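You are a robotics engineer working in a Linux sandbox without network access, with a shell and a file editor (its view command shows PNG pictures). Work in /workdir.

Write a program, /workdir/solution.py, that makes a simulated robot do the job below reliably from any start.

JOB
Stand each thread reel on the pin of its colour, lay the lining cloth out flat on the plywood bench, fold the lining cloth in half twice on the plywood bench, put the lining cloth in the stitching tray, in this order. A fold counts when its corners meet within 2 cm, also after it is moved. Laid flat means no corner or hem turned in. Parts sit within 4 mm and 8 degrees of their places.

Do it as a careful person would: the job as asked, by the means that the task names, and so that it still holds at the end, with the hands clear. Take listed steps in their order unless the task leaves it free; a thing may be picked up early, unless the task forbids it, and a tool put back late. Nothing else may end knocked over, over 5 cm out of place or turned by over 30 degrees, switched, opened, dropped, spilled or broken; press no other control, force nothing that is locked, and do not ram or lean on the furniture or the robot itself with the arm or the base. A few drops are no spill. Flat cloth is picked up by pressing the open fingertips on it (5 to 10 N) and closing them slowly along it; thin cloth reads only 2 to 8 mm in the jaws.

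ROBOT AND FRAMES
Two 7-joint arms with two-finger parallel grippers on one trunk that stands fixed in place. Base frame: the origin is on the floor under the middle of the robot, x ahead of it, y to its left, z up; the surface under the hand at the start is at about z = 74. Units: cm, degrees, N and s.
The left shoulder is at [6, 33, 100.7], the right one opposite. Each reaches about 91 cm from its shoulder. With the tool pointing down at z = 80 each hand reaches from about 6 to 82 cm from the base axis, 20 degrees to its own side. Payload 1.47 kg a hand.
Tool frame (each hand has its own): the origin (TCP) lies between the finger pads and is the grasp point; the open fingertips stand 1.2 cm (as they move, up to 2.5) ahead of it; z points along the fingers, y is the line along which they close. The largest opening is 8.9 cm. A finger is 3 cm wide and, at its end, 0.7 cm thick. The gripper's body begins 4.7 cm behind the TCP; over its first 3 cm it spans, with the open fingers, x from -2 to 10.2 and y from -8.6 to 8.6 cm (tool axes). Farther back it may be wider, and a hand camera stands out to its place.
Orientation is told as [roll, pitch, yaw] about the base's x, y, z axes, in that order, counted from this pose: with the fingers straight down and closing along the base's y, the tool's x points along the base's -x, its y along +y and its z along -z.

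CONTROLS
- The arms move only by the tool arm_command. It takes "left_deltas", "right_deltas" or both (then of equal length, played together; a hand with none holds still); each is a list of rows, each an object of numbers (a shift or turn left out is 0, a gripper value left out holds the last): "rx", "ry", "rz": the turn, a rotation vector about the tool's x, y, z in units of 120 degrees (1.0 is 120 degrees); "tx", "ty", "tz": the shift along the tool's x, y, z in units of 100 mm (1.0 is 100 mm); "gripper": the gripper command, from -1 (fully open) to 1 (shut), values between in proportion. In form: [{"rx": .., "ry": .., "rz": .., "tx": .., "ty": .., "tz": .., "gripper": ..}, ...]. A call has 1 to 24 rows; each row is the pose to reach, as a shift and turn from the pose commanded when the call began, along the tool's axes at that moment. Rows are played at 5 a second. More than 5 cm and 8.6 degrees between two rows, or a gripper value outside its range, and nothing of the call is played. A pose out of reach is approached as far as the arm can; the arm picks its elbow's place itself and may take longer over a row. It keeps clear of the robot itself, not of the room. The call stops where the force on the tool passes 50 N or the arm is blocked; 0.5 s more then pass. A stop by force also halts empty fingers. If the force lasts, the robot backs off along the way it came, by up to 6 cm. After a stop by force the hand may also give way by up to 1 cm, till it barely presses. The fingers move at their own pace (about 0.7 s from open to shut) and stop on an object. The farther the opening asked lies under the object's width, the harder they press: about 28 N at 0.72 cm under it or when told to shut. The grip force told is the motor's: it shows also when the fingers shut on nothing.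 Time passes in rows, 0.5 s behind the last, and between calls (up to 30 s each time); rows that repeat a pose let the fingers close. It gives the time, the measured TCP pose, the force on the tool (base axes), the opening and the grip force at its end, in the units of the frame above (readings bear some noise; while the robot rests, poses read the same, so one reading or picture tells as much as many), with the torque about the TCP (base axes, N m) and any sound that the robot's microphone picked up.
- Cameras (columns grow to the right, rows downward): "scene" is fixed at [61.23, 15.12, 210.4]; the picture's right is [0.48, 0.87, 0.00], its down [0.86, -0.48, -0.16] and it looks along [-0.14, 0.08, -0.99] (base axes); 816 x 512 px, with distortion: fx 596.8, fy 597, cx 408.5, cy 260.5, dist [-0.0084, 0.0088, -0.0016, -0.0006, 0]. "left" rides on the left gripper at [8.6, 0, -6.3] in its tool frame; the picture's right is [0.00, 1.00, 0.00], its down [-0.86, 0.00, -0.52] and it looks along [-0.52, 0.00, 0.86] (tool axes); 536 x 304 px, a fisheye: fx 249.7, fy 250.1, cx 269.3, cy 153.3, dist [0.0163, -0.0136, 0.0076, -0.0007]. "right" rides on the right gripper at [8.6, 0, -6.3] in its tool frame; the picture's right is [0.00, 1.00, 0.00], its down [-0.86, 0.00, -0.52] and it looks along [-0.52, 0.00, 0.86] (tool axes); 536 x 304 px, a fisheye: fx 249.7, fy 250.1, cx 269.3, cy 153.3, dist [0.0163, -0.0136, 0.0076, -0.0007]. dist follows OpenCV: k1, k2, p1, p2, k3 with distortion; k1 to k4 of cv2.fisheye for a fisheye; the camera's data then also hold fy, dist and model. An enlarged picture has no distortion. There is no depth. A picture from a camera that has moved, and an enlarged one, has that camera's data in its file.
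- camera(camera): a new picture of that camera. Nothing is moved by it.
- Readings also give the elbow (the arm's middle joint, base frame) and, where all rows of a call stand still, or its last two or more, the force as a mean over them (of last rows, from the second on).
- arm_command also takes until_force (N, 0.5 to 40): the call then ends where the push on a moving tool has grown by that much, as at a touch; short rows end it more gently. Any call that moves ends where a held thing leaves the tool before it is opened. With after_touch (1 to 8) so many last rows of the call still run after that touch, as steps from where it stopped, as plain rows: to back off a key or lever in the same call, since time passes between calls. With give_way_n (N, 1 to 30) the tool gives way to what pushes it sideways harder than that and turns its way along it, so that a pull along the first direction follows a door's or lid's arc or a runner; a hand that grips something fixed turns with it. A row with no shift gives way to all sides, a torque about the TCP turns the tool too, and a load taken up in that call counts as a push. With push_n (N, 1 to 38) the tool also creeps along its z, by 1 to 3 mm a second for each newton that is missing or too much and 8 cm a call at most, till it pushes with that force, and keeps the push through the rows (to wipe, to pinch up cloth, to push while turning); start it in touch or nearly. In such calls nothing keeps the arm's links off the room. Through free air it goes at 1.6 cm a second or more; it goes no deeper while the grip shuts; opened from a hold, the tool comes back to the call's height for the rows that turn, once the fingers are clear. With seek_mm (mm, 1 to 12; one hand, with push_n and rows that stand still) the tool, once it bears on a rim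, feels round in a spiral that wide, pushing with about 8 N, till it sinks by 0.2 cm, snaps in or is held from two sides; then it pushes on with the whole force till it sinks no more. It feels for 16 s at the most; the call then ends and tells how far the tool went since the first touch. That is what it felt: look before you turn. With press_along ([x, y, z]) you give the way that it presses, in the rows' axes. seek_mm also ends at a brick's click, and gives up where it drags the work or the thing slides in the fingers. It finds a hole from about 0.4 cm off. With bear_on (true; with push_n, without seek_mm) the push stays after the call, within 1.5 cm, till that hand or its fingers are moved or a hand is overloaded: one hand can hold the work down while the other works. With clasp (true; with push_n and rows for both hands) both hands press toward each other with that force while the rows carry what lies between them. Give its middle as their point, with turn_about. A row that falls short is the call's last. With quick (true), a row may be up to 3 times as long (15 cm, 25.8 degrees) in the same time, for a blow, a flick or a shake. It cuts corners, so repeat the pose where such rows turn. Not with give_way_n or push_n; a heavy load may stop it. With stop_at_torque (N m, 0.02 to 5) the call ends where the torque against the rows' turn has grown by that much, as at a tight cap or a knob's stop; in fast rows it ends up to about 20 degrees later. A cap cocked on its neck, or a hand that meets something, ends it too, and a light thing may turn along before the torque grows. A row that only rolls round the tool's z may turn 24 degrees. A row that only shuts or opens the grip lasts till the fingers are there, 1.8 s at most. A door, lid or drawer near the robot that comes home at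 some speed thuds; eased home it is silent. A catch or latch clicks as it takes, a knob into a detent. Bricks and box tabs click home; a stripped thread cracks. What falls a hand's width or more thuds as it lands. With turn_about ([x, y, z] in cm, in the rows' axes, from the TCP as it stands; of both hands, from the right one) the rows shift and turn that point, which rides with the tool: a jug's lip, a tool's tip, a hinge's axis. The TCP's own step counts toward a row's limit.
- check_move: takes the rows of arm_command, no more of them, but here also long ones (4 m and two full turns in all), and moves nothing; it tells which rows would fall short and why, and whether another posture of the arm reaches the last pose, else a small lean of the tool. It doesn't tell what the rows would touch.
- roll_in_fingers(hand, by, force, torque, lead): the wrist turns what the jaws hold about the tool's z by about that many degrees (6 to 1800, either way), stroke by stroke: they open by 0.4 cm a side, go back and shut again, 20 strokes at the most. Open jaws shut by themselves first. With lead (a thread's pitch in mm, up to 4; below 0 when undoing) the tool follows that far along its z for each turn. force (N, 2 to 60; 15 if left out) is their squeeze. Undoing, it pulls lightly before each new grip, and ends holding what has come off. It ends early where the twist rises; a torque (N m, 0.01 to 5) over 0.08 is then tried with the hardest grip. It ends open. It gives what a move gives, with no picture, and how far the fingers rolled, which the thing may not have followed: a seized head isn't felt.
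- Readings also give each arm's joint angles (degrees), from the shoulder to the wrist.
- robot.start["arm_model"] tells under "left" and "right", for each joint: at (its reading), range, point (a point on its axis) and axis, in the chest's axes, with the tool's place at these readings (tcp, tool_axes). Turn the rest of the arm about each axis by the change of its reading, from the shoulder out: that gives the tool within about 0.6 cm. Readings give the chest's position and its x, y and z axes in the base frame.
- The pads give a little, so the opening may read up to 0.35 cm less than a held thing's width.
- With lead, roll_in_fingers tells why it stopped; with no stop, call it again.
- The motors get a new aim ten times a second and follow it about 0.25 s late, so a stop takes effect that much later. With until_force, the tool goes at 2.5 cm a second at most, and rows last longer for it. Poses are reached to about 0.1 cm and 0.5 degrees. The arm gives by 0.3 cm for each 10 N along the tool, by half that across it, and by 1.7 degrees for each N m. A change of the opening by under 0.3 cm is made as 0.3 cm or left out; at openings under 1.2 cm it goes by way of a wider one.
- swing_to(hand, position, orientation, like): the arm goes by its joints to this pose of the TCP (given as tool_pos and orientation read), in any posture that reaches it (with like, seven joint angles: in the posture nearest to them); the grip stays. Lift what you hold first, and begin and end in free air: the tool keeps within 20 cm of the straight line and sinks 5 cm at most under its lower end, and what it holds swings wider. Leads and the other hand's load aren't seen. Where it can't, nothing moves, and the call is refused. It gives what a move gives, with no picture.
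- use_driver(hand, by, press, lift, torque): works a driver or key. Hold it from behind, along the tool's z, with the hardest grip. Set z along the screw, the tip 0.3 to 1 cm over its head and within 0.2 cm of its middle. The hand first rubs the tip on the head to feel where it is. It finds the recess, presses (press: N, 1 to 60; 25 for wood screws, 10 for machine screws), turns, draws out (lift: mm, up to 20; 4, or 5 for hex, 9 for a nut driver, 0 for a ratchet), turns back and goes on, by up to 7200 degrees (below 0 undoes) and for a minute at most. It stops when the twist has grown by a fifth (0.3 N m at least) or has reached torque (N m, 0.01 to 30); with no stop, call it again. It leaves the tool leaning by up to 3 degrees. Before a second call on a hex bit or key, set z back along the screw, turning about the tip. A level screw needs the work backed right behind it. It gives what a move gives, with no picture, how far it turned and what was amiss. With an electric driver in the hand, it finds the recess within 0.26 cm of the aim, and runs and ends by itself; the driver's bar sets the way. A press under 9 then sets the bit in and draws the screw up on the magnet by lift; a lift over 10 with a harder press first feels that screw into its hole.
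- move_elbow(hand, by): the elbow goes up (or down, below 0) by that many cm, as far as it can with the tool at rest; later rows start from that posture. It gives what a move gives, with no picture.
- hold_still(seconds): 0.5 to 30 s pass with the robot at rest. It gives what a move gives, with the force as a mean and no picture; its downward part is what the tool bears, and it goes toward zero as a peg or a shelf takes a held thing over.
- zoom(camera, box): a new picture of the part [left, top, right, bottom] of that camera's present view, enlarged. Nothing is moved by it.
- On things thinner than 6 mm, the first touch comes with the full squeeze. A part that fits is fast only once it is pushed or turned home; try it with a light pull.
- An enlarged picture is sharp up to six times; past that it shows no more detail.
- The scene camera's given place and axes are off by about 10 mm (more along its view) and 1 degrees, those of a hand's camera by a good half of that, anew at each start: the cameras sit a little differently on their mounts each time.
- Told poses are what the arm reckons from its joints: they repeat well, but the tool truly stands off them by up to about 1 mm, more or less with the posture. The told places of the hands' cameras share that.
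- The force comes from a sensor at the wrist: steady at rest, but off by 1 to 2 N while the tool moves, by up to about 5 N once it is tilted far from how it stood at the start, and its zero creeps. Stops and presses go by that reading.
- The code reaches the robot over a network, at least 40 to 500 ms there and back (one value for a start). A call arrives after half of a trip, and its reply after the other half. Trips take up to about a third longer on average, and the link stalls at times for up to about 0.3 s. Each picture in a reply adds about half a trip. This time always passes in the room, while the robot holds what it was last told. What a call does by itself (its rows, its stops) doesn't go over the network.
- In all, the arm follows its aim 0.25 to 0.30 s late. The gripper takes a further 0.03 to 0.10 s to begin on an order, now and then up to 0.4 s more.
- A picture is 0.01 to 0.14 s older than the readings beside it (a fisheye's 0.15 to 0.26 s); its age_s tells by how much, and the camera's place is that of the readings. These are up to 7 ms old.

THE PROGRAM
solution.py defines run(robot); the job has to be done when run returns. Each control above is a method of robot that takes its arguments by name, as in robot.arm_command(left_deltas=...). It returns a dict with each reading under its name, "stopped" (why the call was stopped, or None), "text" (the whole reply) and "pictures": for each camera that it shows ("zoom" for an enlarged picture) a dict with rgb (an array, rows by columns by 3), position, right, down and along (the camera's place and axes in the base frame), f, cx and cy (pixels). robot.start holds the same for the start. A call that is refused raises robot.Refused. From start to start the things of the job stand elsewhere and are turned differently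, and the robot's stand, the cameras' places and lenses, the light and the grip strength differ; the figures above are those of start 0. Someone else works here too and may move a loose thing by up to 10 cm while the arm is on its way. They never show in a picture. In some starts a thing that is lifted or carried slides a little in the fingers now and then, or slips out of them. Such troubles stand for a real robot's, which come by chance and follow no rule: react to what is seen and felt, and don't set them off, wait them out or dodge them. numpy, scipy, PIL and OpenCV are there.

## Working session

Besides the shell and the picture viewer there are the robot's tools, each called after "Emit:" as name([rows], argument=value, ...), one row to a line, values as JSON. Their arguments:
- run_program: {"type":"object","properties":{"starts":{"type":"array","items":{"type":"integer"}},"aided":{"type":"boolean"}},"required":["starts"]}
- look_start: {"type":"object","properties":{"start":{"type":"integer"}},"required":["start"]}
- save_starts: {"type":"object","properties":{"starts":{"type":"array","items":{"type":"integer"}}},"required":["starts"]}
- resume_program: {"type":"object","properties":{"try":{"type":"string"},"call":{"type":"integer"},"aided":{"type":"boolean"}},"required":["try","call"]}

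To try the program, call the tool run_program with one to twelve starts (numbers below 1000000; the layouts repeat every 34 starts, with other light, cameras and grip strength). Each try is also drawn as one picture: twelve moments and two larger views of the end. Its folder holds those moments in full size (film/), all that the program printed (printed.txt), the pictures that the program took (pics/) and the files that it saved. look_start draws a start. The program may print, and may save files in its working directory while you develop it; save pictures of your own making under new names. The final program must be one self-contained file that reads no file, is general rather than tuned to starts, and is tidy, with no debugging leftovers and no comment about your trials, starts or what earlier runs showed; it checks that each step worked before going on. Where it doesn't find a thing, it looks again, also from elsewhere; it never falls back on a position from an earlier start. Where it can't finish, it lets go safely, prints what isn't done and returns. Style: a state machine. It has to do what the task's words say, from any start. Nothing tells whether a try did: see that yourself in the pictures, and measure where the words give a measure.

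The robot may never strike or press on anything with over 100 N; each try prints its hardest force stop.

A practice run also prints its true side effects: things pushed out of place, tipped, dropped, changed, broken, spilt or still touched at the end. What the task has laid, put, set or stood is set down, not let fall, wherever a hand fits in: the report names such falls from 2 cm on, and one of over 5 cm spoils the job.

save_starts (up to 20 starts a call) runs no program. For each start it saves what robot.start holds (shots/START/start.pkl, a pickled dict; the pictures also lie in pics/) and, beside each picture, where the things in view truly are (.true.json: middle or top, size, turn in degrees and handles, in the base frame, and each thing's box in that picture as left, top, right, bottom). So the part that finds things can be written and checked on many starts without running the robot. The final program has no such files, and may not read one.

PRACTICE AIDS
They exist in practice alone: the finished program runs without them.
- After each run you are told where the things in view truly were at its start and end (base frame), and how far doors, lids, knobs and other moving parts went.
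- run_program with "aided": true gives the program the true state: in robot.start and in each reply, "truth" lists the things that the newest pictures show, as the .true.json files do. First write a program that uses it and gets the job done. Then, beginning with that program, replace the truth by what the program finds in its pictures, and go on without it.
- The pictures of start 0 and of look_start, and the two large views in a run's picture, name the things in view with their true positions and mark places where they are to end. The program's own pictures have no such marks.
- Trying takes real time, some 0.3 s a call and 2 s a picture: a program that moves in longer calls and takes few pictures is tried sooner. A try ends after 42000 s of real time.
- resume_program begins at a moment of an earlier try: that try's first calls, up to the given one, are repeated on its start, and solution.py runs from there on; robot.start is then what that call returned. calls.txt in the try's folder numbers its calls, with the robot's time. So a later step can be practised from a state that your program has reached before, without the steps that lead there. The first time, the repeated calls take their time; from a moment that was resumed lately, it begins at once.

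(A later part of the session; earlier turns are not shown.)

```bash
cd /workdir; awk '/LOOK #412/,/LOOK #459/' runs/110_start10/log.txt | grep -E "LOOK|arm_c|^ +C " | grep -v "until_force" | sed -E 's/real [0-9]+ cpu [0-9]+//; s/ T\[.*//' | uniq | cut -c1-190 | grep -vE " (8[0-9]|9[0-9])\.[0-9 ]*\] h" | uniq | head -34; echo; awk '/LOOK #364/,/LOOK #374/' runs/110_start21/log.txt | grep -E "LOOK|arm_c|^ +C " | grep -v "until_force" | sed -E 's/real [0-9]+ cpu [0-9]+//; s/ T\[.*//' | grep -vE " (8[0-9]|9[0-9])\.[0-9 ]*\] h" | uniq | cut -c1-190; cat dev/dry.py | head -30; grep -h -B1 -A2 "STATE push_to" runs/110_start{4,7}/log.txt | grep -E "LOOK|STATE" | cut -c1-200 | head -8
```

```text
  LOOK #412 area 411 sides [19.07 21.51 18.49 21.69] uneven 0.4 folds 2 stuck 0 (0.26, [[20.7, 28.6, 74.2], [20.8, 28.2, 74.1], [21.5, 29.3, 75.5], [20.9, 29.6, 74.8]])
      C 20.7,28.6,74.2 20.8,28.2,74.1 21.5,29.3,75.5 20.9,29.6,74.8 0.26 75.8
  #417 [1055.2s ] arm_c  R [32.11 31.72 75.86] h-91 l[ 1. 16.] w8.0 F[ 0.8 -0.3  1.2]
      C 20.7,28.6,74.2 20.8,28.2,74.1 21.5,29.3,75.5 20.9,29.6,74.8 0.26 75.8
  #418 [1056.2s ] arm_c  R [32.13 31.73 75.84] h-91 l[ 0. 16.] w8.0 F[ 0.9 -0.9  3.2]
      C 20.7,28.6,74.2 20.8,28.2,74.1 21.5,29.3,75.5 20.9,29.6,74.8 0.26 75.8
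  #419 [1060.6s ] arm_c  R [29.21 16.66 75.86] h-91 l[ 0. 16.] w8.03 F[1.2 2.9 5.7]
      C 18.5,16.5,74.1 18.7,16.3,74.0 19.0,16.5,75.3 18.7,16.7,75.0 0.25 75.5
      C 18.2,16.3,73.9 18.3,16.0,73.8 18.5,16.2,75.3 18.1,16.5,75.0 0.26 75.3
  LOOK #424 area 414 sides [19.19 21.13 18.89 21.81] uneven 0.3 folds 2 stuck 0 (0.26, [[18.2, 16.3, 73.9], [18.3, 16.0, 73.8], [18.5, 16.2, 75.3], [18.1, 16.5, 75.0]])
      C 18.2,16.3,73.9 18.3,16.0,73.8 18.5,16.2,75.3 18.1,16.5,75.0 0.26 75.3
  #429 [1082.0s ] arm_c  R [26.31 18.56 75.52] h88 l[-0. -0.] w8.0 F[ 0.2 -0.8  2.2]
      C 18.2,16.3,73.9 18.3,16.0,73.8 18.5,16.2,75.3 18.1,16.5,75.0 0.26 75.3
  #430 [1083.0s ] arm_c  R [26.31 18.56 75.51] h88 l[-0. -0.] w8.0 F[0.6 0.5 2.5]
      C 18.2,16.3,73.9 18.3,16.0,73.8 18.5,16.2,75.3 18.1,16.5,75.0 0.26 75.3
  #431 [1085.8s ] arm_c  R [26.65 13.52 75.51] h88 l[-0.  0.] w8.03 F[0.  2.4 4.6]
      C 18.4,12.6,74.1 18.7,12.6,74.0 19.2,12.7,75.7 18.5,12.8,74.4 0.25 76.0
      C 18.4,13.4,74.1 18.5,12.9,74.0 18.7,13.3,75.3 18.3,13.5,74.7 0.26 75.3
  LOOK #436 area 412 sides [19.04 21.28 18.89 21.61] uneven 0.4 folds 2 stuck 0 (0.26, [[18.4, 13.4, 74.1], [18.5, 12.9, 74.0], [18.7, 13.3, 75.3], [18.3, 13.5, 74.7]])
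      C 18.4,13.4,74.1 18.5,12.9,74.0 18.7,13.3,75.3 18.3,13.5,74.7 0.26 75.3
  #441 [1107.4s ] arm_c  R [27.02 15.21 75.55] h86 l[-0.  0.] w8.0 F[-0.3  0.1  1.5]
      C 18.4,13.4,74.1 18.5,12.9,74.0 18.7,13.3,75.3 18.3,13.5,74.7 0.26 75.3
  #442 [1108.5s ] arm_c  R [27.07 15.2  75.53] h86 l[-0.  0.] w8.0 F[-0.1 -0.2  2.4]
      C 18.4,13.4,74.1 18.5,12.9,74.0 18.7,13.3,75.3 18.3,13.5,74.7 0.26 75.3
  #443 [1111.3s ] arm_c  R [27.09 10.1  75.5 ] h86 l[0. 0.] w8.03 F[0.2 1.8 3.6]
      C 18.5,9.5,74.1 18.7,9.7,74.0 19.3,10.5,75.0 18.4,9.8,74.3 0.21 77.5
      C 18.6,11.7,74.1 18.9,11.3,74.0 19.1,12.7,75.1 18.4,12.4,74.2 0.24 76.2
  LOOK #448 area 392 sides [18.95 19.8  19.48 20.6 ] uneven 0.6 folds 2 stuck 0 (0.24, [[18.6, 11.7, 74.1], [18.9, 11.3, 74.0], [19.1, 12.7, 75.1], [18.4, 12.4, 74.2]])
      C 18.6,11.7,74.1 18.9,11.3,74.0 19.1,12.7,75.1 18.4,12.4,74.2 0.24 76.2
  #453 [1130.1s ] arm_c  R [24.61 14.41 75.49] h85 l[-0.  0.] w8.0 F[-0.2 -2.4  3.5]
      C 18.6,11.7,74.1 18.9,11.3,74.0 19.1,12.7,75.1 18.4,12.4,74.2 0.24 76.2
  #454 [1132.9s ] arm_c  R [25.47  9.04 75.52] h85 l[0. 0.] w8.03 F[0.6 2.3 3.8]
      C 18.8,8.3,74.2 18.9,8.3,74.0 19.3,8.4,74.2 18.8,8.5,74.0 0.21 77.8
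      C 18.5,8.0,74.0 18.6,7.9,74.0 19.7,10.7,74.3 19.0,9.9,74.1 0.22 77.6

  LOOK #364 area 415 sides [22.03 19.27 21.6  18.4 ] uneven 0.5 folds 2 stuck 6 (0.26, [[26.1, 31.7, 74.1], [29.8, 31.5, 74.1], [26.2, 31.8, 74.8], [25.5, 32.3, 74.1]])
      C 26.1,31.7,74.1 29.8,31.5,74.1 26.2,31.8,74.8 25.5,32.3,74.1 0.26 75.5
  #368 [936.2s ] arm_c  L [36.95 35.09 75.78] h-89 l[-0.  7.] w8.04 F[-0.7 -0.1  2.8]
      C 26.1,31.7,74.1 29.8,31.5,74.1 26.2,31.8,74.8 25.5,32.3,74.1 0.26 75.5
  #369 [941.6s ] arm_c  L [34.18 15.95 75.7 ] h-89 l[-0.  7.] w8.12 F[0.4 4.9 7.4]
      C 24.3,15.7,75.1 28.3,15.8,74.1 24.3,15.9,76.3 23.8,16.1,75.8 0.17 77.3
      C 24.2,15.8,76.1 27.6,17.0,74.1 24.2,15.1,77.4 23.6,15.7,77.0 0.18 77.4
  LOOK #374 area 280 sides [18.93 14.38 20.1  14.01] uneven 0.8 folds 2 stuck 6 (0.18, [[24.2, 15.8, 76.1], [27.6, 17.0, 74.1], [24.2, 15.1, 77.4], [23.6, 15.7, 77.0]])
"""runs solution.py's fold state on a kinematic mock with a fake flat cloth"""
from mock import *
import mock
os.makedirs('/workdir/tmp/dry',exist_ok=True); os.chdir('/workdir/tmp/dry')
G={'__name__':'__main__'}; exec(compile(open(__import__('os').environ.get('SOL','/workdir/solution.py')).read(),'solution.py','exec'),G)
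class M(Mock):
    def reply(s): return {**s.r,'text':'','pictures':{}}
    def move_elbow(s,**a): Mock.move_elbow(s,**a); s.fix(); return s.reply()
    def swing_to(s,**a): Mock.swing_to(s,**a); s.fix(); return s.reply()
    def fix(s):
        for k,v in s.r.items():
            if isinstance(v,np.ndarray): s.r[k]=v.tolist()
    def hold_still(s,seconds): return s.reply()
    def camera(s,camera): return {**s.reply(),'pictures':s.start['pictures']}
    def arm_command(s,**a):
        for h in HANDS:
            q=np.array([s.r[h+'_joint angles']],float); arm=s.arm[h]; p,A=arm.tool(*arm.links(q))
            for r in a.get(h+'_deltas',[]):
                for _ in range(6): q,_m=arm.step_toward(q,p+A@(10*np.array([r['tx'],r['ty'],r['tz']])),A@turning(120*np.array([r['rx'],r['ry'],r['rz']])))
                if 'gripper' in r: s.r[h+'_width']=max(s.held,(1-r['gripper'])*4.45)
            s.set(h,q[0])
        s.fix(); return s.reply()
def dry_job(n,held=.2):
    m=M(n); m.held=held; j=G['Job'](m); p=j.place; _,_,q=true_job(n)
    p.tray,p.board,p.seated=q.tray,q.board,set(COLOURS); p.corner=np.array(thing(m.T,'plywood bench')[0]['top'][:2])-[39.5,58.25];p.doubt=0
    f=j.places_to_lay(37.1)[0]; C=at(f.place([[0,18.5],[0,-18.5],[43,-18.5],[43,18.5]]),74.1)
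    m.r['truth']=[dict(name='lining cloth',own_corners=C.tolist(),lies_open=1,top_z=74.3)]
    return m,j,p,C
if __name__=='__main__':
    m,j,p,C=dry_job(1); print(j.fold_cloth()); print(open('trials.jsonl').read()[:900])
  LOOK #227 area 421 sides [18.86 22.02 18.59 22.47] uneven 0.7 folds 2 stuck 2 (0.26, [[24.5, 38.1, 75.1], [25.4, 36.9, 74.1], [25.5, 37.2, 74.1], [24.9, 37.8, 74.3]])
STATE push_to_edge
STATE lift_cloth
  LOOK #255 area 411 sides [18.61 21.5  18.67 22.07] uneven 0.3 folds 2 stuck 0 (0.26, [[20.5, 28.1, 74.6], [20.5, 27.9, 74.1], [20.5, 27.5, 74.9], [20.7, 28.4, 74.7]])
STATE push_to_edge
STATE lift_cloth
  LOOK #503 area 414 sides [19.42 21.26 18.66 21.73] uneven 0.4 folds 2 stuck 0 (0.26, [[21.6, -11.9, 75.4], [21.1, -11.6, 74.1], [21.5, -11.7, 74.5], [21.3, -12.4, 74.9]])
STATE push_to_edge
```

```bash
cd /workdir; wc -l src/*.py; cat build.sh; ls exp dev | head -150
```

```text
    72 src/a_head.py
   224 src/b_arm.py
   293 src/c_body.py
   143 src/d_view.py
   241 src/e_find.py
   127 src/e_outline.py
   258 src/f_world.py
   384 src/g_reels.py
   835 src/h_cloth.py
    59 src/z_main.py
  2636 total
#!/bin/bash
cd /workdir; cat src/*.py "$@" > solution.py; python -c "import ast;ast.parse(open('/workdir/solution.py').read())"
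dev:
acc.py
backs.py
bd.py
c1.py
c2.py
c3.py
cant.py
common.py
corn.py
crimp.py
crs.py
crs2.py
cs.py
d2.py
diag.py
dry.py
dry10.py
dry11.py
dry12.py
dry13.py
dry14.py
dry15.py
dry16.py
dry17.py
dry18.py
dry19.py
dry20.py
dry21.py
dry22.py
dry3.py
dry4.py
dry5.py
dry6.py
dry7.py
dry8.py
dry9.py
e15.py
e2.py
ed.py
edge.py
edge2.py
ends.py
ev.py
f1.py
f2log.py
f2o.py
f2s.py
flats.py
folds.py
fr.py
hc.py
hem.py
hg.py
hp.py
ikfit.py
ins.py
k1.py
last.sh
lay.py
lay34.py
lays.py
lays2.py
lib.py
lifts.py
lk.py
ln.sh
looks.py
ly.py
mkres.py
mock.py
mockc.py
mockd.py
mockl.py
moment.py
mont.py
moved.py
mp.py
mz.py
ns.py
nw.py
offs.py
outl.py
ov.py
ov2.py
par.sh
pics.py
pk.py
plan34.py
rack.py
recal.py
rl.py
room.py
rows.py
s1.py
s2.py
s3.py
seat.py
seq.py
sl.py
slide.py
sp.py
sq.py
st.py
t1.py
t9.py
tab.py
tips.py
tops_data.py
tops_stat.py
tops_test.py
tr.py
tri.py
trp.py
two.py
why.py
wr.py
z.sh
zs.py

exp:
dbg.py
e1.py
e2.py
e3.py
k1.py
k2.py
k3.py
olib.py
plib.py
q.py
queue.txt
quick.py
reelonly.py
res.py
slib.py
u1.py
u2.py
u3.py
u4.py
v1.py
v2.py
v3.py
v4.py
v5.py
v6.py
v7.py
w1.py
w2.py
w3.py
```

```bash
cd /workdir; sed -n 1,420p src/h_cloth.py
```

```text
# ---------------------------------------------------------------- states: the cloth

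PINCH_OPENING, CORNER_INSET, FINGER_THICKNESS = 5.5, 2.0, 0.7
CORNER_SWEEP, END_SWEEP = 4.0, 4.4  # how much cloth a finger sweeps up from a hem
SCOOP_DEPTH, SCOOP_INSET, SCOOP_BRINK = 2.2, 2.4, 0.8
OVERHANG = (0.8, 1.25, 1.75)  # the least, best and most for the scoop; with more, the lowest layers droop
SKIM = 0.65  # a height just over that of four layers
ARM_GIVE = 0.04  # cm for each newton
TOUCH = 15.0  # N, ends a move that meets something unforeseen
FOUR_LAYERS = (0.295, 0.8)  # the opening of fingers that hold four layers by their faces
CLOTH_AREA = CLOTH_SIDES[0] * CLOTH_SIDES[1]
CORNER_PATS = ((3.6, 3.6), (1.3, 4.2), (4.2, 1.3), (2.4, 2.4), (1.3, 1.3))  # from its two hems
END_PATS = list(itertools.product((0.0, 0.29, 0.58, 0.87), (4.0, 2.7, 1.4)))  # shares of half the end, and cm inward
# Ways to carry the folded cloth: flip, tilt and outward lean. Its layers shift least if it is well tilted and not flipped.
TILTED, UPRIGHT = ((0, 45, 0), (0, 30, 0), (0, 30, 20)), ((0, 15, 0), (0, 15, 20), (0, 15, 40))
FLIPPED = (180, 30, 0), (180, 30, 20), (180, 15, 20), (180, 15, 40)
CARRIES = (30.0, TILTED), (30.0, UPRIGHT), (23.0, TILTED + UPRIGHT), (30.0, FLIPPED), (23.0, FLIPPED)  # ranked, each with the scoop's cant
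GRIP_PATS = list(itertools.product((4.4, 1.8), (5.2, 3.9, 2.6, 1.3)))


@dataclass(frozen=True)
class Pinch:
    """Both fingers pressed on the cloth, to meet at a spot. They move evenly, or one is the anchor
    on the spot, higher by a step, while the other sweeps toward it."""
    spot: np.ndarray
    sweep: np.ndarray
    opening: float
    force: float = 10.0
    anchored: bool = False
    step: float = 0.0
    most_tilt: float = 42.0

    def pose(self, turn, opening, z):
        cant = math.degrees(math.asin(self.step / (max(opening, 2.0) + 2 * FINGER_THICKNESS)))
        return turn.leaning(cant * self.sweep).touching(at(self.spot - self.anchored * opening / 2 * self.sweep, z), opening)

    def levelled(self, moment):
        """The same with the step that puts most of the force on the sweeping finger, given the moment of that force."""
        return replace(self, step=self.step + np.clip(0.003 * (moment @ self.sweep + 26.0), -0.03, 0.2)) if self.step else self

    def closing(self, turn, z):
        """The poses and openings by which the fingers shut at a height and ease off."""
        openings = (self.opening, *np.linspace(self.opening, 0.5, round(3.0 + 1.4 * self.opening)))
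        steps = [(opening, z) for opening in openings] + [(0.0, BENCH_Z + 0.2)] * 4
        return [(self.pose(turn, *step), step[0]) for step in steps]


@dataclass(frozen=True)
class Scoop(Pinch):
    """The pinch for a side that overhangs the bench. The anchor holds it down at the bench's edge
    till the other finger has come up from below; then both rise, and take all its layers by their
    faces. aside: from the side's middle. span: the size behind it."""
    cant: float = 0.0
    overhang: float = 0.0
    aside: np.ndarray = None
    span: float = 0.0

    @property
    def hang(self):
        """How far down the cloth reaches when it hangs from here."""
        return np.hypot(self.span - SCOOP_DEPTH + 1.0, 2 * length(self.aside) + SCOOP_INSET)

    def hanging(self, arm, turn, point, swing, flip, tilt, stops):
        """Poses along the diagonal of the cloth as it would lie, held at a point, swung round and perhaps flipped.
        At each stop (run, height, share) the tool is tilted and turned, so that it hangs by this diagonal."""
        aside, inward = Frame(np.zeros(2), swing).place([self.aside, self.sweep * way(flip)[0]])
        diagonal = unit((self.span / 2 - 2.5) * inward - aside)
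        turns = [turn.leaning(share * tilt * unit(aside)).turned(share * tilt * np.sign(across(inward) @ diagonal), turn.pos) for *_, share in stops]
        return [arm.reaching(at(point + run * diagonal, BENCH_Z + z), turn.heading, turn.lean) for (run, z, _), turn in zip(stops, turns)]

    def pose(self, turn, opening, z):
        pose = turn.leaning(self.cant * self.sweep)
        x, y, ahead = pose.axes.T
        anchor = at(self.spot, BENCH_Z + CLOTH_THICKNESS + 1.5 * abs(x[2])) + (z - BENCH_Z) * ahead / ahead[2]
        return pose.to(anchor - opening / 2 * y * np.sign(y[:2] @ self.sweep) - tip_ahead(opening) * ahead)

    def risen(self, turn, opening, share=1.0):
        return self.pose(turn, opening, BENCH_Z).shifted(share * at(0.7 * self.sweep, 1.0))

    def closing(self, turn, z):
        touch = (SCOOP_BRINK + 0.4) / way(self.cant)[0]
        return ([(self.pose(turn, opening, z), opening) for opening in (self.opening, *np.linspace(self.opening, touch, 4))]
                + [(self.risen(turn, *step), step[0]) for step in np.linspace((touch, 0.0), (1.0, 1.0), 6)[1:]]
                + [(self.risen(turn, opening), opening) for opening in (0.5, 0.0, 0.0, 0.0, 0.0)])


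@dataclass(frozen=True)
class Packet:
    """The twice folded cloth: its corners, and the way from its loose ends to its second fold."""
    corners: np.ndarray
    toward_fold: np.ndarray

    def moved_to(self, corners):
        """The same as seen elsewhere: where it droops over the bench's edge, it is as long as before."""
        (was, was_far), (near, far) = (np.roll(figure, -np.argmin(side_middles(figure)[:, 0]), 0)[[[0, 1], [3, 2]]] for figure in (self.corners, corners))
        near = far + unit(near - far) * np.maximum(length(near - far), length(was - was_far) - 0.2)[:, None]
        return replace(self, corners=np.vstack([near, far[::-1]]))

    @property
    def near_side(self):
        """The middle of the side that faces the robot, the way inward from it, and the sizes along and across it."""
        middles = side_middles(self.corners)
        k = int(np.argmin(middles[:, 0]))
        return *side_of(self.corners, k), length(middles[k - 1] - middles[k - 3]), length(middles[k - 2] - middles[k])


def side_of(corners, k):
    """The middle of a side of a figure, and the way inward from it."""
    return side_middles(corners)[k], across(unit(corners[(k + 1) % 4] - corners[k]))


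def side_middles(corners):
    return (corners + np.roll(corners, -1, 0)) / 2


def rectangle(low, high):
    return np.array([low, (high[0], low[1]), high, (low[0], high[1])], float)


def filling(low, high):
    """Points all over a rectangle."""
    return np.stack(np.meshgrid(*np.linspace(low, high, 15).T), -1).reshape(-1, 2)


def trail(hang, first, last):
    """Runs and heights by which a hanging cloth is begun to be laid down: it is dragged when its
    hem first touches, so that this trails, and again at last."""
    touch = hang + first + last
    return [(touch + 1.5, hang + 1.5), (touch - 1.5, hang - 1.5), (touch - 1.5 - first, hang - 3.5)]


def drape(hang, edge):
    """The same for a cloth that is let down beyond the bench's edge and drawn up over it."""
    return [(edge + 2.5, hang + 2.0), (edge + 2.5, hang - 5.5), (edge - 0.45 * hang, 0.58 * hang)]


def distinct(frames, costs, count):
    """The numbers of the cheapest frames that differ from each other."""
    best = []
    for k in np.argsort(costs)[:600]:
        if len(best) < count and all(length(frames[k].centre - frames[b].centre) + abs(frames[k].yaw - frames[b].yaw) / 4 > 3.2 for b in best):
            best.append(k)
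    return best


def legs(routes, first, last=None):
    """The key poses of routes, as legs for all their hands."""
    return [{route.hand: route.keys[k] for route in routes} for k in range(len(routes[0].keys))[first:last]]


def endings(turn, goal, ahead, ways):
    """Yields the costs and poses of ways to set a held hem down at a goal. At best the tool leans,
    and its rear finger then strokes the hem down, which might else fall backward."""
    for lean, stroke in ways:
        last = turn.leaning(-lean * ahead)
        opened = last.touching(goal + at(0.02 * lean * ahead, 0.0), 3.0)
        away = opened.shifted(at(stroke * ahead, 0.2))
        yield 120.0 - 2 * lean - 10 * stroke, [last.touching(goal + at(-2.3 * ahead, 2.8)), last.touching(goal), opened, away, away.raised(5.0)]


def sliding(shift):
    """The way on from a pinch for open fingers that slide along the bench."""
    def onward(hand, pinch, turn):
        end = pinch.pose(turn, pinch.opening, BENCH_Z).shifted(shift)
        yield 0.0, [end, end.at_height(TRAVEL_Z)]

    return onward


def patting(pats):
    """The same for fingers that touch down at several spots."""
    def onward(hand, _, turn):
        poses = [pat.pose(turn, 0.0, BENCH_Z) for pat in pats]
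        yield 0.0, [*poses, poses[-1].at_height(TRAVEL_Z)]

    return onward


def first_of(plans):
    return next(filter(None, plans), [])


def cheapest(plans):
    return min(filter(None, plans), key=total_price, default=[])


class ClothStates:
    """The states that lay the cloth out, fold it and put it in the tray."""

    def begin_cloth(self):
        self.place.heap = []
        self.fallback = self.recover_cloth
        return self.look_at_cloth

    def look_at_cloth(self):
        """Tells from the cloth's outline how far the job has come, and so what is next."""
        self.cloth = self.place.cloth_outline()
        if self.overhangs():
            return self.draw_back
        stored = self.folds == 2 and self.place.in_tray(self.cloth.rim)
        if self.folds == 2 and (stored or not self.packet) and self.cloth.turned_back() and self.tries["strokes"] < 3:
            return self.stroke_corner
        if self.touch_up and self.misfit(self.folds) < 2.0 + self.folds:
            state, self.touch_up = self.touch_up, None
            return state
        folds = min(range(self.folds + 1), key=self.misfit)
        if not self.is_neat(folds, stored):
            return self.lift_cloth
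        self.folds, self.cloth_steps, self.lifted_area = folds, folds + 1 + stored, 0.0
        return (self.fold_once, self.fold_again, self.push_to_edge, None)[folds + stored]

    def is_neat(self, folds, stored):
        """Whether the cloth lies as it should, folded so often. On its way to the tray it may droop."""
        cloth, misfit = self.cloth, self.misfit(folds)
        if folds == 0:
            return misfit < 1.05 and self.place.bare(cloth.rim).min() > -1.0 - self.tries["stuck"]
        if folds == 1:
            return misfit < 1.7 and not cloth.turned_back(cloth.corners[np.argsort(cloth.corners @ self.trailed)[:2]])
        return misfit < 4.0 if self.packet and not stored else misfit < 2.0 and not cloth.turned_back()

    def overhangs(self):
        """Whether the cloth lies spread, with a hem at the bench's front edge."""
        at_edge = (self.cloth.rim[:, 0] < self.place.corner[0] + 1.5).sum() * self.cloth.STEP
        self.tries["draws"] = self.tries["draws"] + 1 if at_edge > 8.0 and self.cloth.area > 0.7 * CLOTH_AREA else 0
        return 0 < self.tries["draws"] < 3

    def misfit(self, folds):
        """How far the outline is from that of a cloth that lies flat or is neatly folded so often."""
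        shapes = [np.tile(np.divide(CLOTH_SIDES, parts), 2) for parts in itertools.product((1, 2), (1, 2)) if np.prod(parts) == 2 ** folds]
        off = min(np.abs(np.roll(self.cloth.sides, k) - shape).max() for shape in shapes for k in (0, 1))
        return max(off, self.cloth.unevenness)

    # Taking hold of it and letting go.

    def cloth_routes(self, options, opening=PINCH_OPENING, **how):
        if not all(options.values()):
            return []
        if len(options) == 1:
            how["other"] = self.place.parking(OTHER[next(iter(options))]).postures
        return self.body.routes_together(options, opening, self.place.blocks(), **how)

    def pinch_options(self, hand, pinches, outboard, onward):
        """The ways to take one of some pinches and go on, best with the camera outboard; onward
        yields costs and further poses for the hand, a pinch and a turn of the tool."""
        grips = []
        tilts = [tilt for tilt in (0, 7, -7, 16, -16, 28, -28, 42, -42) if abs(tilt) <= pinches[0].most_tilt]
        for (rank, pinch), side, tilt in itertools.product(enumerate(pinches), (90, -90), tilts):
            heading = bearing(pinch.sweep) + side
            turn = self.body.arm[hand].unwound(Pose.tilted(at(pinch.spot, BENCH_Z), heading, tilt))
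            grip = pinch.pose(turn, pinch.opening, BENCH_Z)
            grips.append((abs(tilt) + 40 * rank + 10 * (way(heading) @ outboard < 0), [grip.at_height(TRAVEL_Z), grip], (pinch, turn)))
        clear = [route.keys for route in self.body.routes(hand, grips, pinches[0].opening, self.place.blocks()) if route.room > 0]
        grips = sorted((grip for grip in grips if any(grip[1] is keys for keys in clear)), key=lambda grip: grip[0])
        return [(cost + more, keys + poses, note) for cost, keys, note in grips[:9] for more, poses in onward(hand, *note)]

    def either_hand(self, pinch, onward, opening=None):
        """The best route for one hand to take a pinch and go on, perhaps with another opening."""
        return cheapest(self.cloth_routes({hand: self.pinch_options(hand, [pinch], way(0.0), onward)}, opening or pinch.opening) for hand in HANDS)

    def press(self, grips, openings, ground=BENCH_Z):
        """Puts the fingers down on the cloth. grips: for each hand a pinch and the turn of the
        tool. Returns the poses last aimed at, and the height to which each hand has to go for its force."""
        body = self.body

        def poses(heights):
            return {hand: pinch.pose(turn, openings[hand], heights[hand]) for hand, (pinch, turn) in grips.items()}

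        if any(body.pose(hand).tips[2] > ground + 3.0 for hand in grips):
            body.move({**poses(dict.fromkeys(grips, ground + 1.8)), "open": openings}, until_force=TOUCH)
        free, heights = {hand: body.force(hand)[2] for hand in grips}, dict.fromkeys(grips, ground - 0.1)
        body.move(poses(heights), speed=4.0)
        for again in (True, False):
            aims, pushes = poses(heights), {hand: body.force(hand)[2] - free[hand] for hand in grips}
            heights = {hand: heights[hand] - ARM_GIVE * max(pinch.force - pushes[hand], -10.0) for hand, (pinch, _) in grips.items()}
            if not again or all(pushes[hand] > pinch.force / 2 for hand, (pinch, _) in grips.items()):
                return aims, heights
            body.check(body.play({hand: [(pose, None)] for hand, pose in poses(heights).items()}, aims))

    def pinch(self, grips):
        """Presses the open fingers on the cloth, shuts them along the bench and eases off."""
        aims, heights = self.press(grips, {hand: pinch.opening for hand, (pinch, _) in grips.items()})
        self.holding = {**self.holding, **grips}
        reply = self.body.play({hand: pinch.levelled(self.body.moment(hand)).closing(turn, heights[hand]) for hand, (pinch, turn) in grips.items()}, aims)
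        if reply["stopped"]:
            self.body.move({hand: self.body.pose(hand).raised(0.4) for hand in grips}, {"open": dict.fromkeys(grips, 0.0), "wait": 0.8})
        self.note_holds()

    def note_holds(self):
        self.holding = {hand: grip for hand, grip in self.holding.items() if self.body.opening(hand) > 0.05}

    def approach(self, routes):
        """Goes to the beginning of routes and on down toward the cloth."""
        for hand in set(HANDS) - {route.hand for route in routes}:
            self.place.park(hand)
        for route in sorted(routes, key=lambda route: -route.keys[0].pos[0]):
            self.place.go(route)
        self.body.move({**{route.hand: route.keys[1].raised(7.0) for route in routes},
                        "open": {route.hand: route.note[0].opening for route in routes}})

    def take(self, routes):
        """Pinches the cloth at the beginning of routes. Returns whether all hands hold it."""
        self.approach(routes)
        self.pinch({route.hand: route.note for route in routes})
        return len(self.holding) == len(routes)

    def spread(self, grips):
        """Presses the shut fingers down and opens them along the bench, which draws flat what they held."""
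        aims, heights = self.press(grips, dict.fromkeys(grips, 0.0))
        tracks = {}
        for hand, (pinch, turn) in grips.items():
            z = heights[hand]
            steps = [(opening, z) for opening in (0.0, *np.linspace(1.3, pinch.opening, 9))]
            steps += [(pinch.opening, height) for height in (z, z + 1.0, *np.linspace(z + 4.0, TRAVEL_Z - 2.0, 4))]
            tracks[hand] = [(pinch.pose(turn, opening, height), opening) for opening, height in steps]
        self.holding = {}
        self.body.check(self.body.play(tracks, aims))

    def release(self, opening, down, opened, *onward):
        """Opens the fingers slowly on their way from one pose to the next, and takes them onward."""
        self.holding = {}
        self.body.check(self.body.play({hand: [(down[hand].blend(pose, t), opening * t) for t in (*np.linspace(0.3, 1.0, 5), 1.0, 1.0)]
                                        for hand, pose in opened.items()}))
        self.body.move(*onward[:-1], {**onward[-1], "speed": 16.0}, speed=6.0)

    def slide(self, routes):
        self.approach(routes)
        aims, heights = self.press({route.hand: route.note for route in routes}, {route.hand: route.note[0].opening for route in routes})
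        count = 2 + max(steps_needed(*route.keys[1:3], 1.2, 7.0) for route in routes)
        tracks = {route.hand: [(pose.raised(heights[route.hand] - BENCH_Z), None) for pose in between([route.keys[k] for k in (1, 1, 2, 2)], (1, count, 2))]
                  for route in routes}
        self.body.check(self.body.play(tracks, aims))
        if self.body.attempt(*legs(routes, -1))["stopped"]:
            self.body.move(*legs(routes, -1))

    def trailing(self, hand, goal, back, turn, runs, lean, opening):
        """The poses to lower a hanging cloth by runs and heights to a goal, so that it trails out behind, and to leave it."""
        *high, low, down = [at(goal + run * back, BENCH_Z + height) for run, height in runs]
        poses = [self.body.arm[hand].reaching(point, turn.heading, turn.lean) for point in high]
        turn = turn.leaning(lean * back)
        opened = turn.touching(down - at((opening / 2 - 0.75) * back, 0.0), opening)
        return poses + [turn.touching(low), turn.touching(down), opened, opened.raised(5.0), opened.at_height(TRAVEL_Z)]

    def trail_down(self, steps, speed):
        """Goes through the legs by which a hanging cloth is trailed out, till the fingers are down."""
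        *hung, touch, drag, low, down = steps
        self.body.move(*hung, {"wait": 1.0}, speed=1.4 * speed)
        self.body.move(touch, drag, low, speed=speed)
        self.body.move(down, until_force=TOUCH)
        return unit(sum(low[hand].tips - down[hand].tips for hand in down)[:2])

    # Laying it out.

    def places_to_lay(self, width, aheads=(3.0, 5.5, 8.0, 11.0, 14.0), yaws=range(-20, 21, 4)):
        """Frames for the cloth's near edge, some way ahead of the bench's, between tray and board; the best first."""
        place = self.place
        shape = filling((0.0, -width / 2), (CLOTH_SIDES[int(width < np.mean(CLOTH_SIDES))], width / 2))
        frames = [Frame(place.corner + [ahead, aside], yaw) for ahead in aheads for aside in np.arange(45.0, 95.0) for yaw in yaws]
        points = np.array([frame.place(shape) for frame in frames])
        free = place.bare(np.maximum(points, place.corner + [7.0 * (min(aheads) < 3.0), 0.0])).min(1)
        costs = (5 * np.maximum(3.0 - free, 0) - 0.3 * np.minimum(free, 7.0) + 0.3 * np.abs(points[..., 0].min(1) - 29.0)
                 + np.array([abs(frame.yaw) / 5 + abs(frame.centre[1]) / 10 for frame in frames]))
        return [frames[k] for k in distinct(frames, costs, 12)]

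    def lift_routes(self, tips, top_layer, hang, backward):
        """Routes on which hands sweep up tips of the cloth, or pinch only their top layer, and hold it
        up between them over a place. Unless it may be backward, the hem that they hold ends facing the robot."""
        points = {hand: tip.point for hand, tip in tips.items()}
        middle = self.cloth.rim.mean(0)
        chords = {hand: points.get(OTHER[hand], middle) - points[hand] for hand in tips}
        width = np.clip(length(chords["left"]) - 5.0, 17.0, 30.0) if len(tips) == 2 else 0.0
        options = {}
        for hand, tip in tips.items():
            toward = 1 if (tip.ways[0] - tip.ways[1]) @ chords[hand] > 0 else -1
            along = tip.ways[toward < 0]
            swing = wrap(-90 * SIDE[hand] - bearing(chords[hand])) + wrap(bearing(chords[hand]) - bearing(along))
            end = hang + [0.0, SIDE[hand] * width / 2]
            turned = width / 2 * unit(unit(-chords[hand]) + [0.0, SIDE[hand]])
            midway = (np.mean(list(points.values()), 0) + hang) / 2 + turned

            def onward(hand, pinch, turn, swing=swing * (width > 0), midway=midway, end=end):
                arm = self.body.arm[hand]
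                for lean in (0.0, 25.0):
                    yield lean / 5, [turn.touching(at(pinch.spot, BENCH_Z + 9.0)),
                                     arm.reaching(at(midway, 102.0), turn.heading + swing / 2, lean * way(arm.outward(midway))),
                                     arm.reaching(at(end, 122.0), turn.heading + swing, lean * way(arm.outward(end)))]

            inward = toward * across(along)
            if width and way(bearing(inward) + swing)[0] < 0 and not backward:
                return []
            sweeps = [(tip.point + (CORNER_INSET + skew / 40) * along + CORNER_SWEEP * inward, way(skew) @ [inward, along]) for skew in (0.0, 40.0)]
            pinches = [Pinch(spot + 0.5 * along, sweep, 5.0) if top_layer else Pinch(spot, sweep, CORNER_SWEEP + 1.5, anchored=True) for spot, sweep in sweeps]
            options[hand] = self.pinch_options(hand, pinches, -np.add(*tip.ways), onward)
        return self.cloth_routes(options)

    def lift_choices(self, spread, stuck, top_layer):
        """Yields lists of ways to take the cloth, the best first: by two tips, or else by one. A cloth
        that is spread, or has not opened further, is best taken by another side than last time."""
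        cloth, laid_away = self.cloth, self.trailed[0] < 0
        if spread:
            same = cloth.area < 0.9 * CLOTH_AREA and not stuck and not laid_away
            liking = (0.6 + stuck) * np.array([same, 1.0, 2.0 * (laid_away or stuck == 2)])
        else:
            liking = {1: (0.0, 0.5, 3.0), 2: (0.0, 3.0, 0.5)}.get(stuck, (0.0, 0.0, 0.0))

        def worth(pair):
            side = (pair[0].point + pair[1].point) / 2 - cloth.rim.mean(0)
            return cloth.worth(*pair) * (1.0 + (length(side) > 4.0) * liking[np.digitize(unit(side) @ self.trailed, (-0.7, 0.7))])

        tips = [tip for tip in cloth.tips if tip.point[0] > self.place.corner[0] + (-1.0 if top_layer else 2.0)] or cloth.tips
        pairs = sorted(((a, b) for a, b in itertools.combinations(tips, 2) if length(a.point - b.point) > 17), key=worth, reverse=True)
        for pair in pairs[:8] if spread or stuck < 4 else []:
            yield [dict(zip(HANDS, pair)), dict(zip(HANDS, pair[::-1]))]
        for tip in sorted(tips, key=lambda tip: -tip.quality):
            yield [{hand: tip} for hand in HANDS]

    def lift_cloth(self):
        """Takes the cloth by what look like the ends of an edge, holds it up and stretches it. If it
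        may lie double, every other try takes only the top layer; a spoilt fold is opened from its hems."""
```

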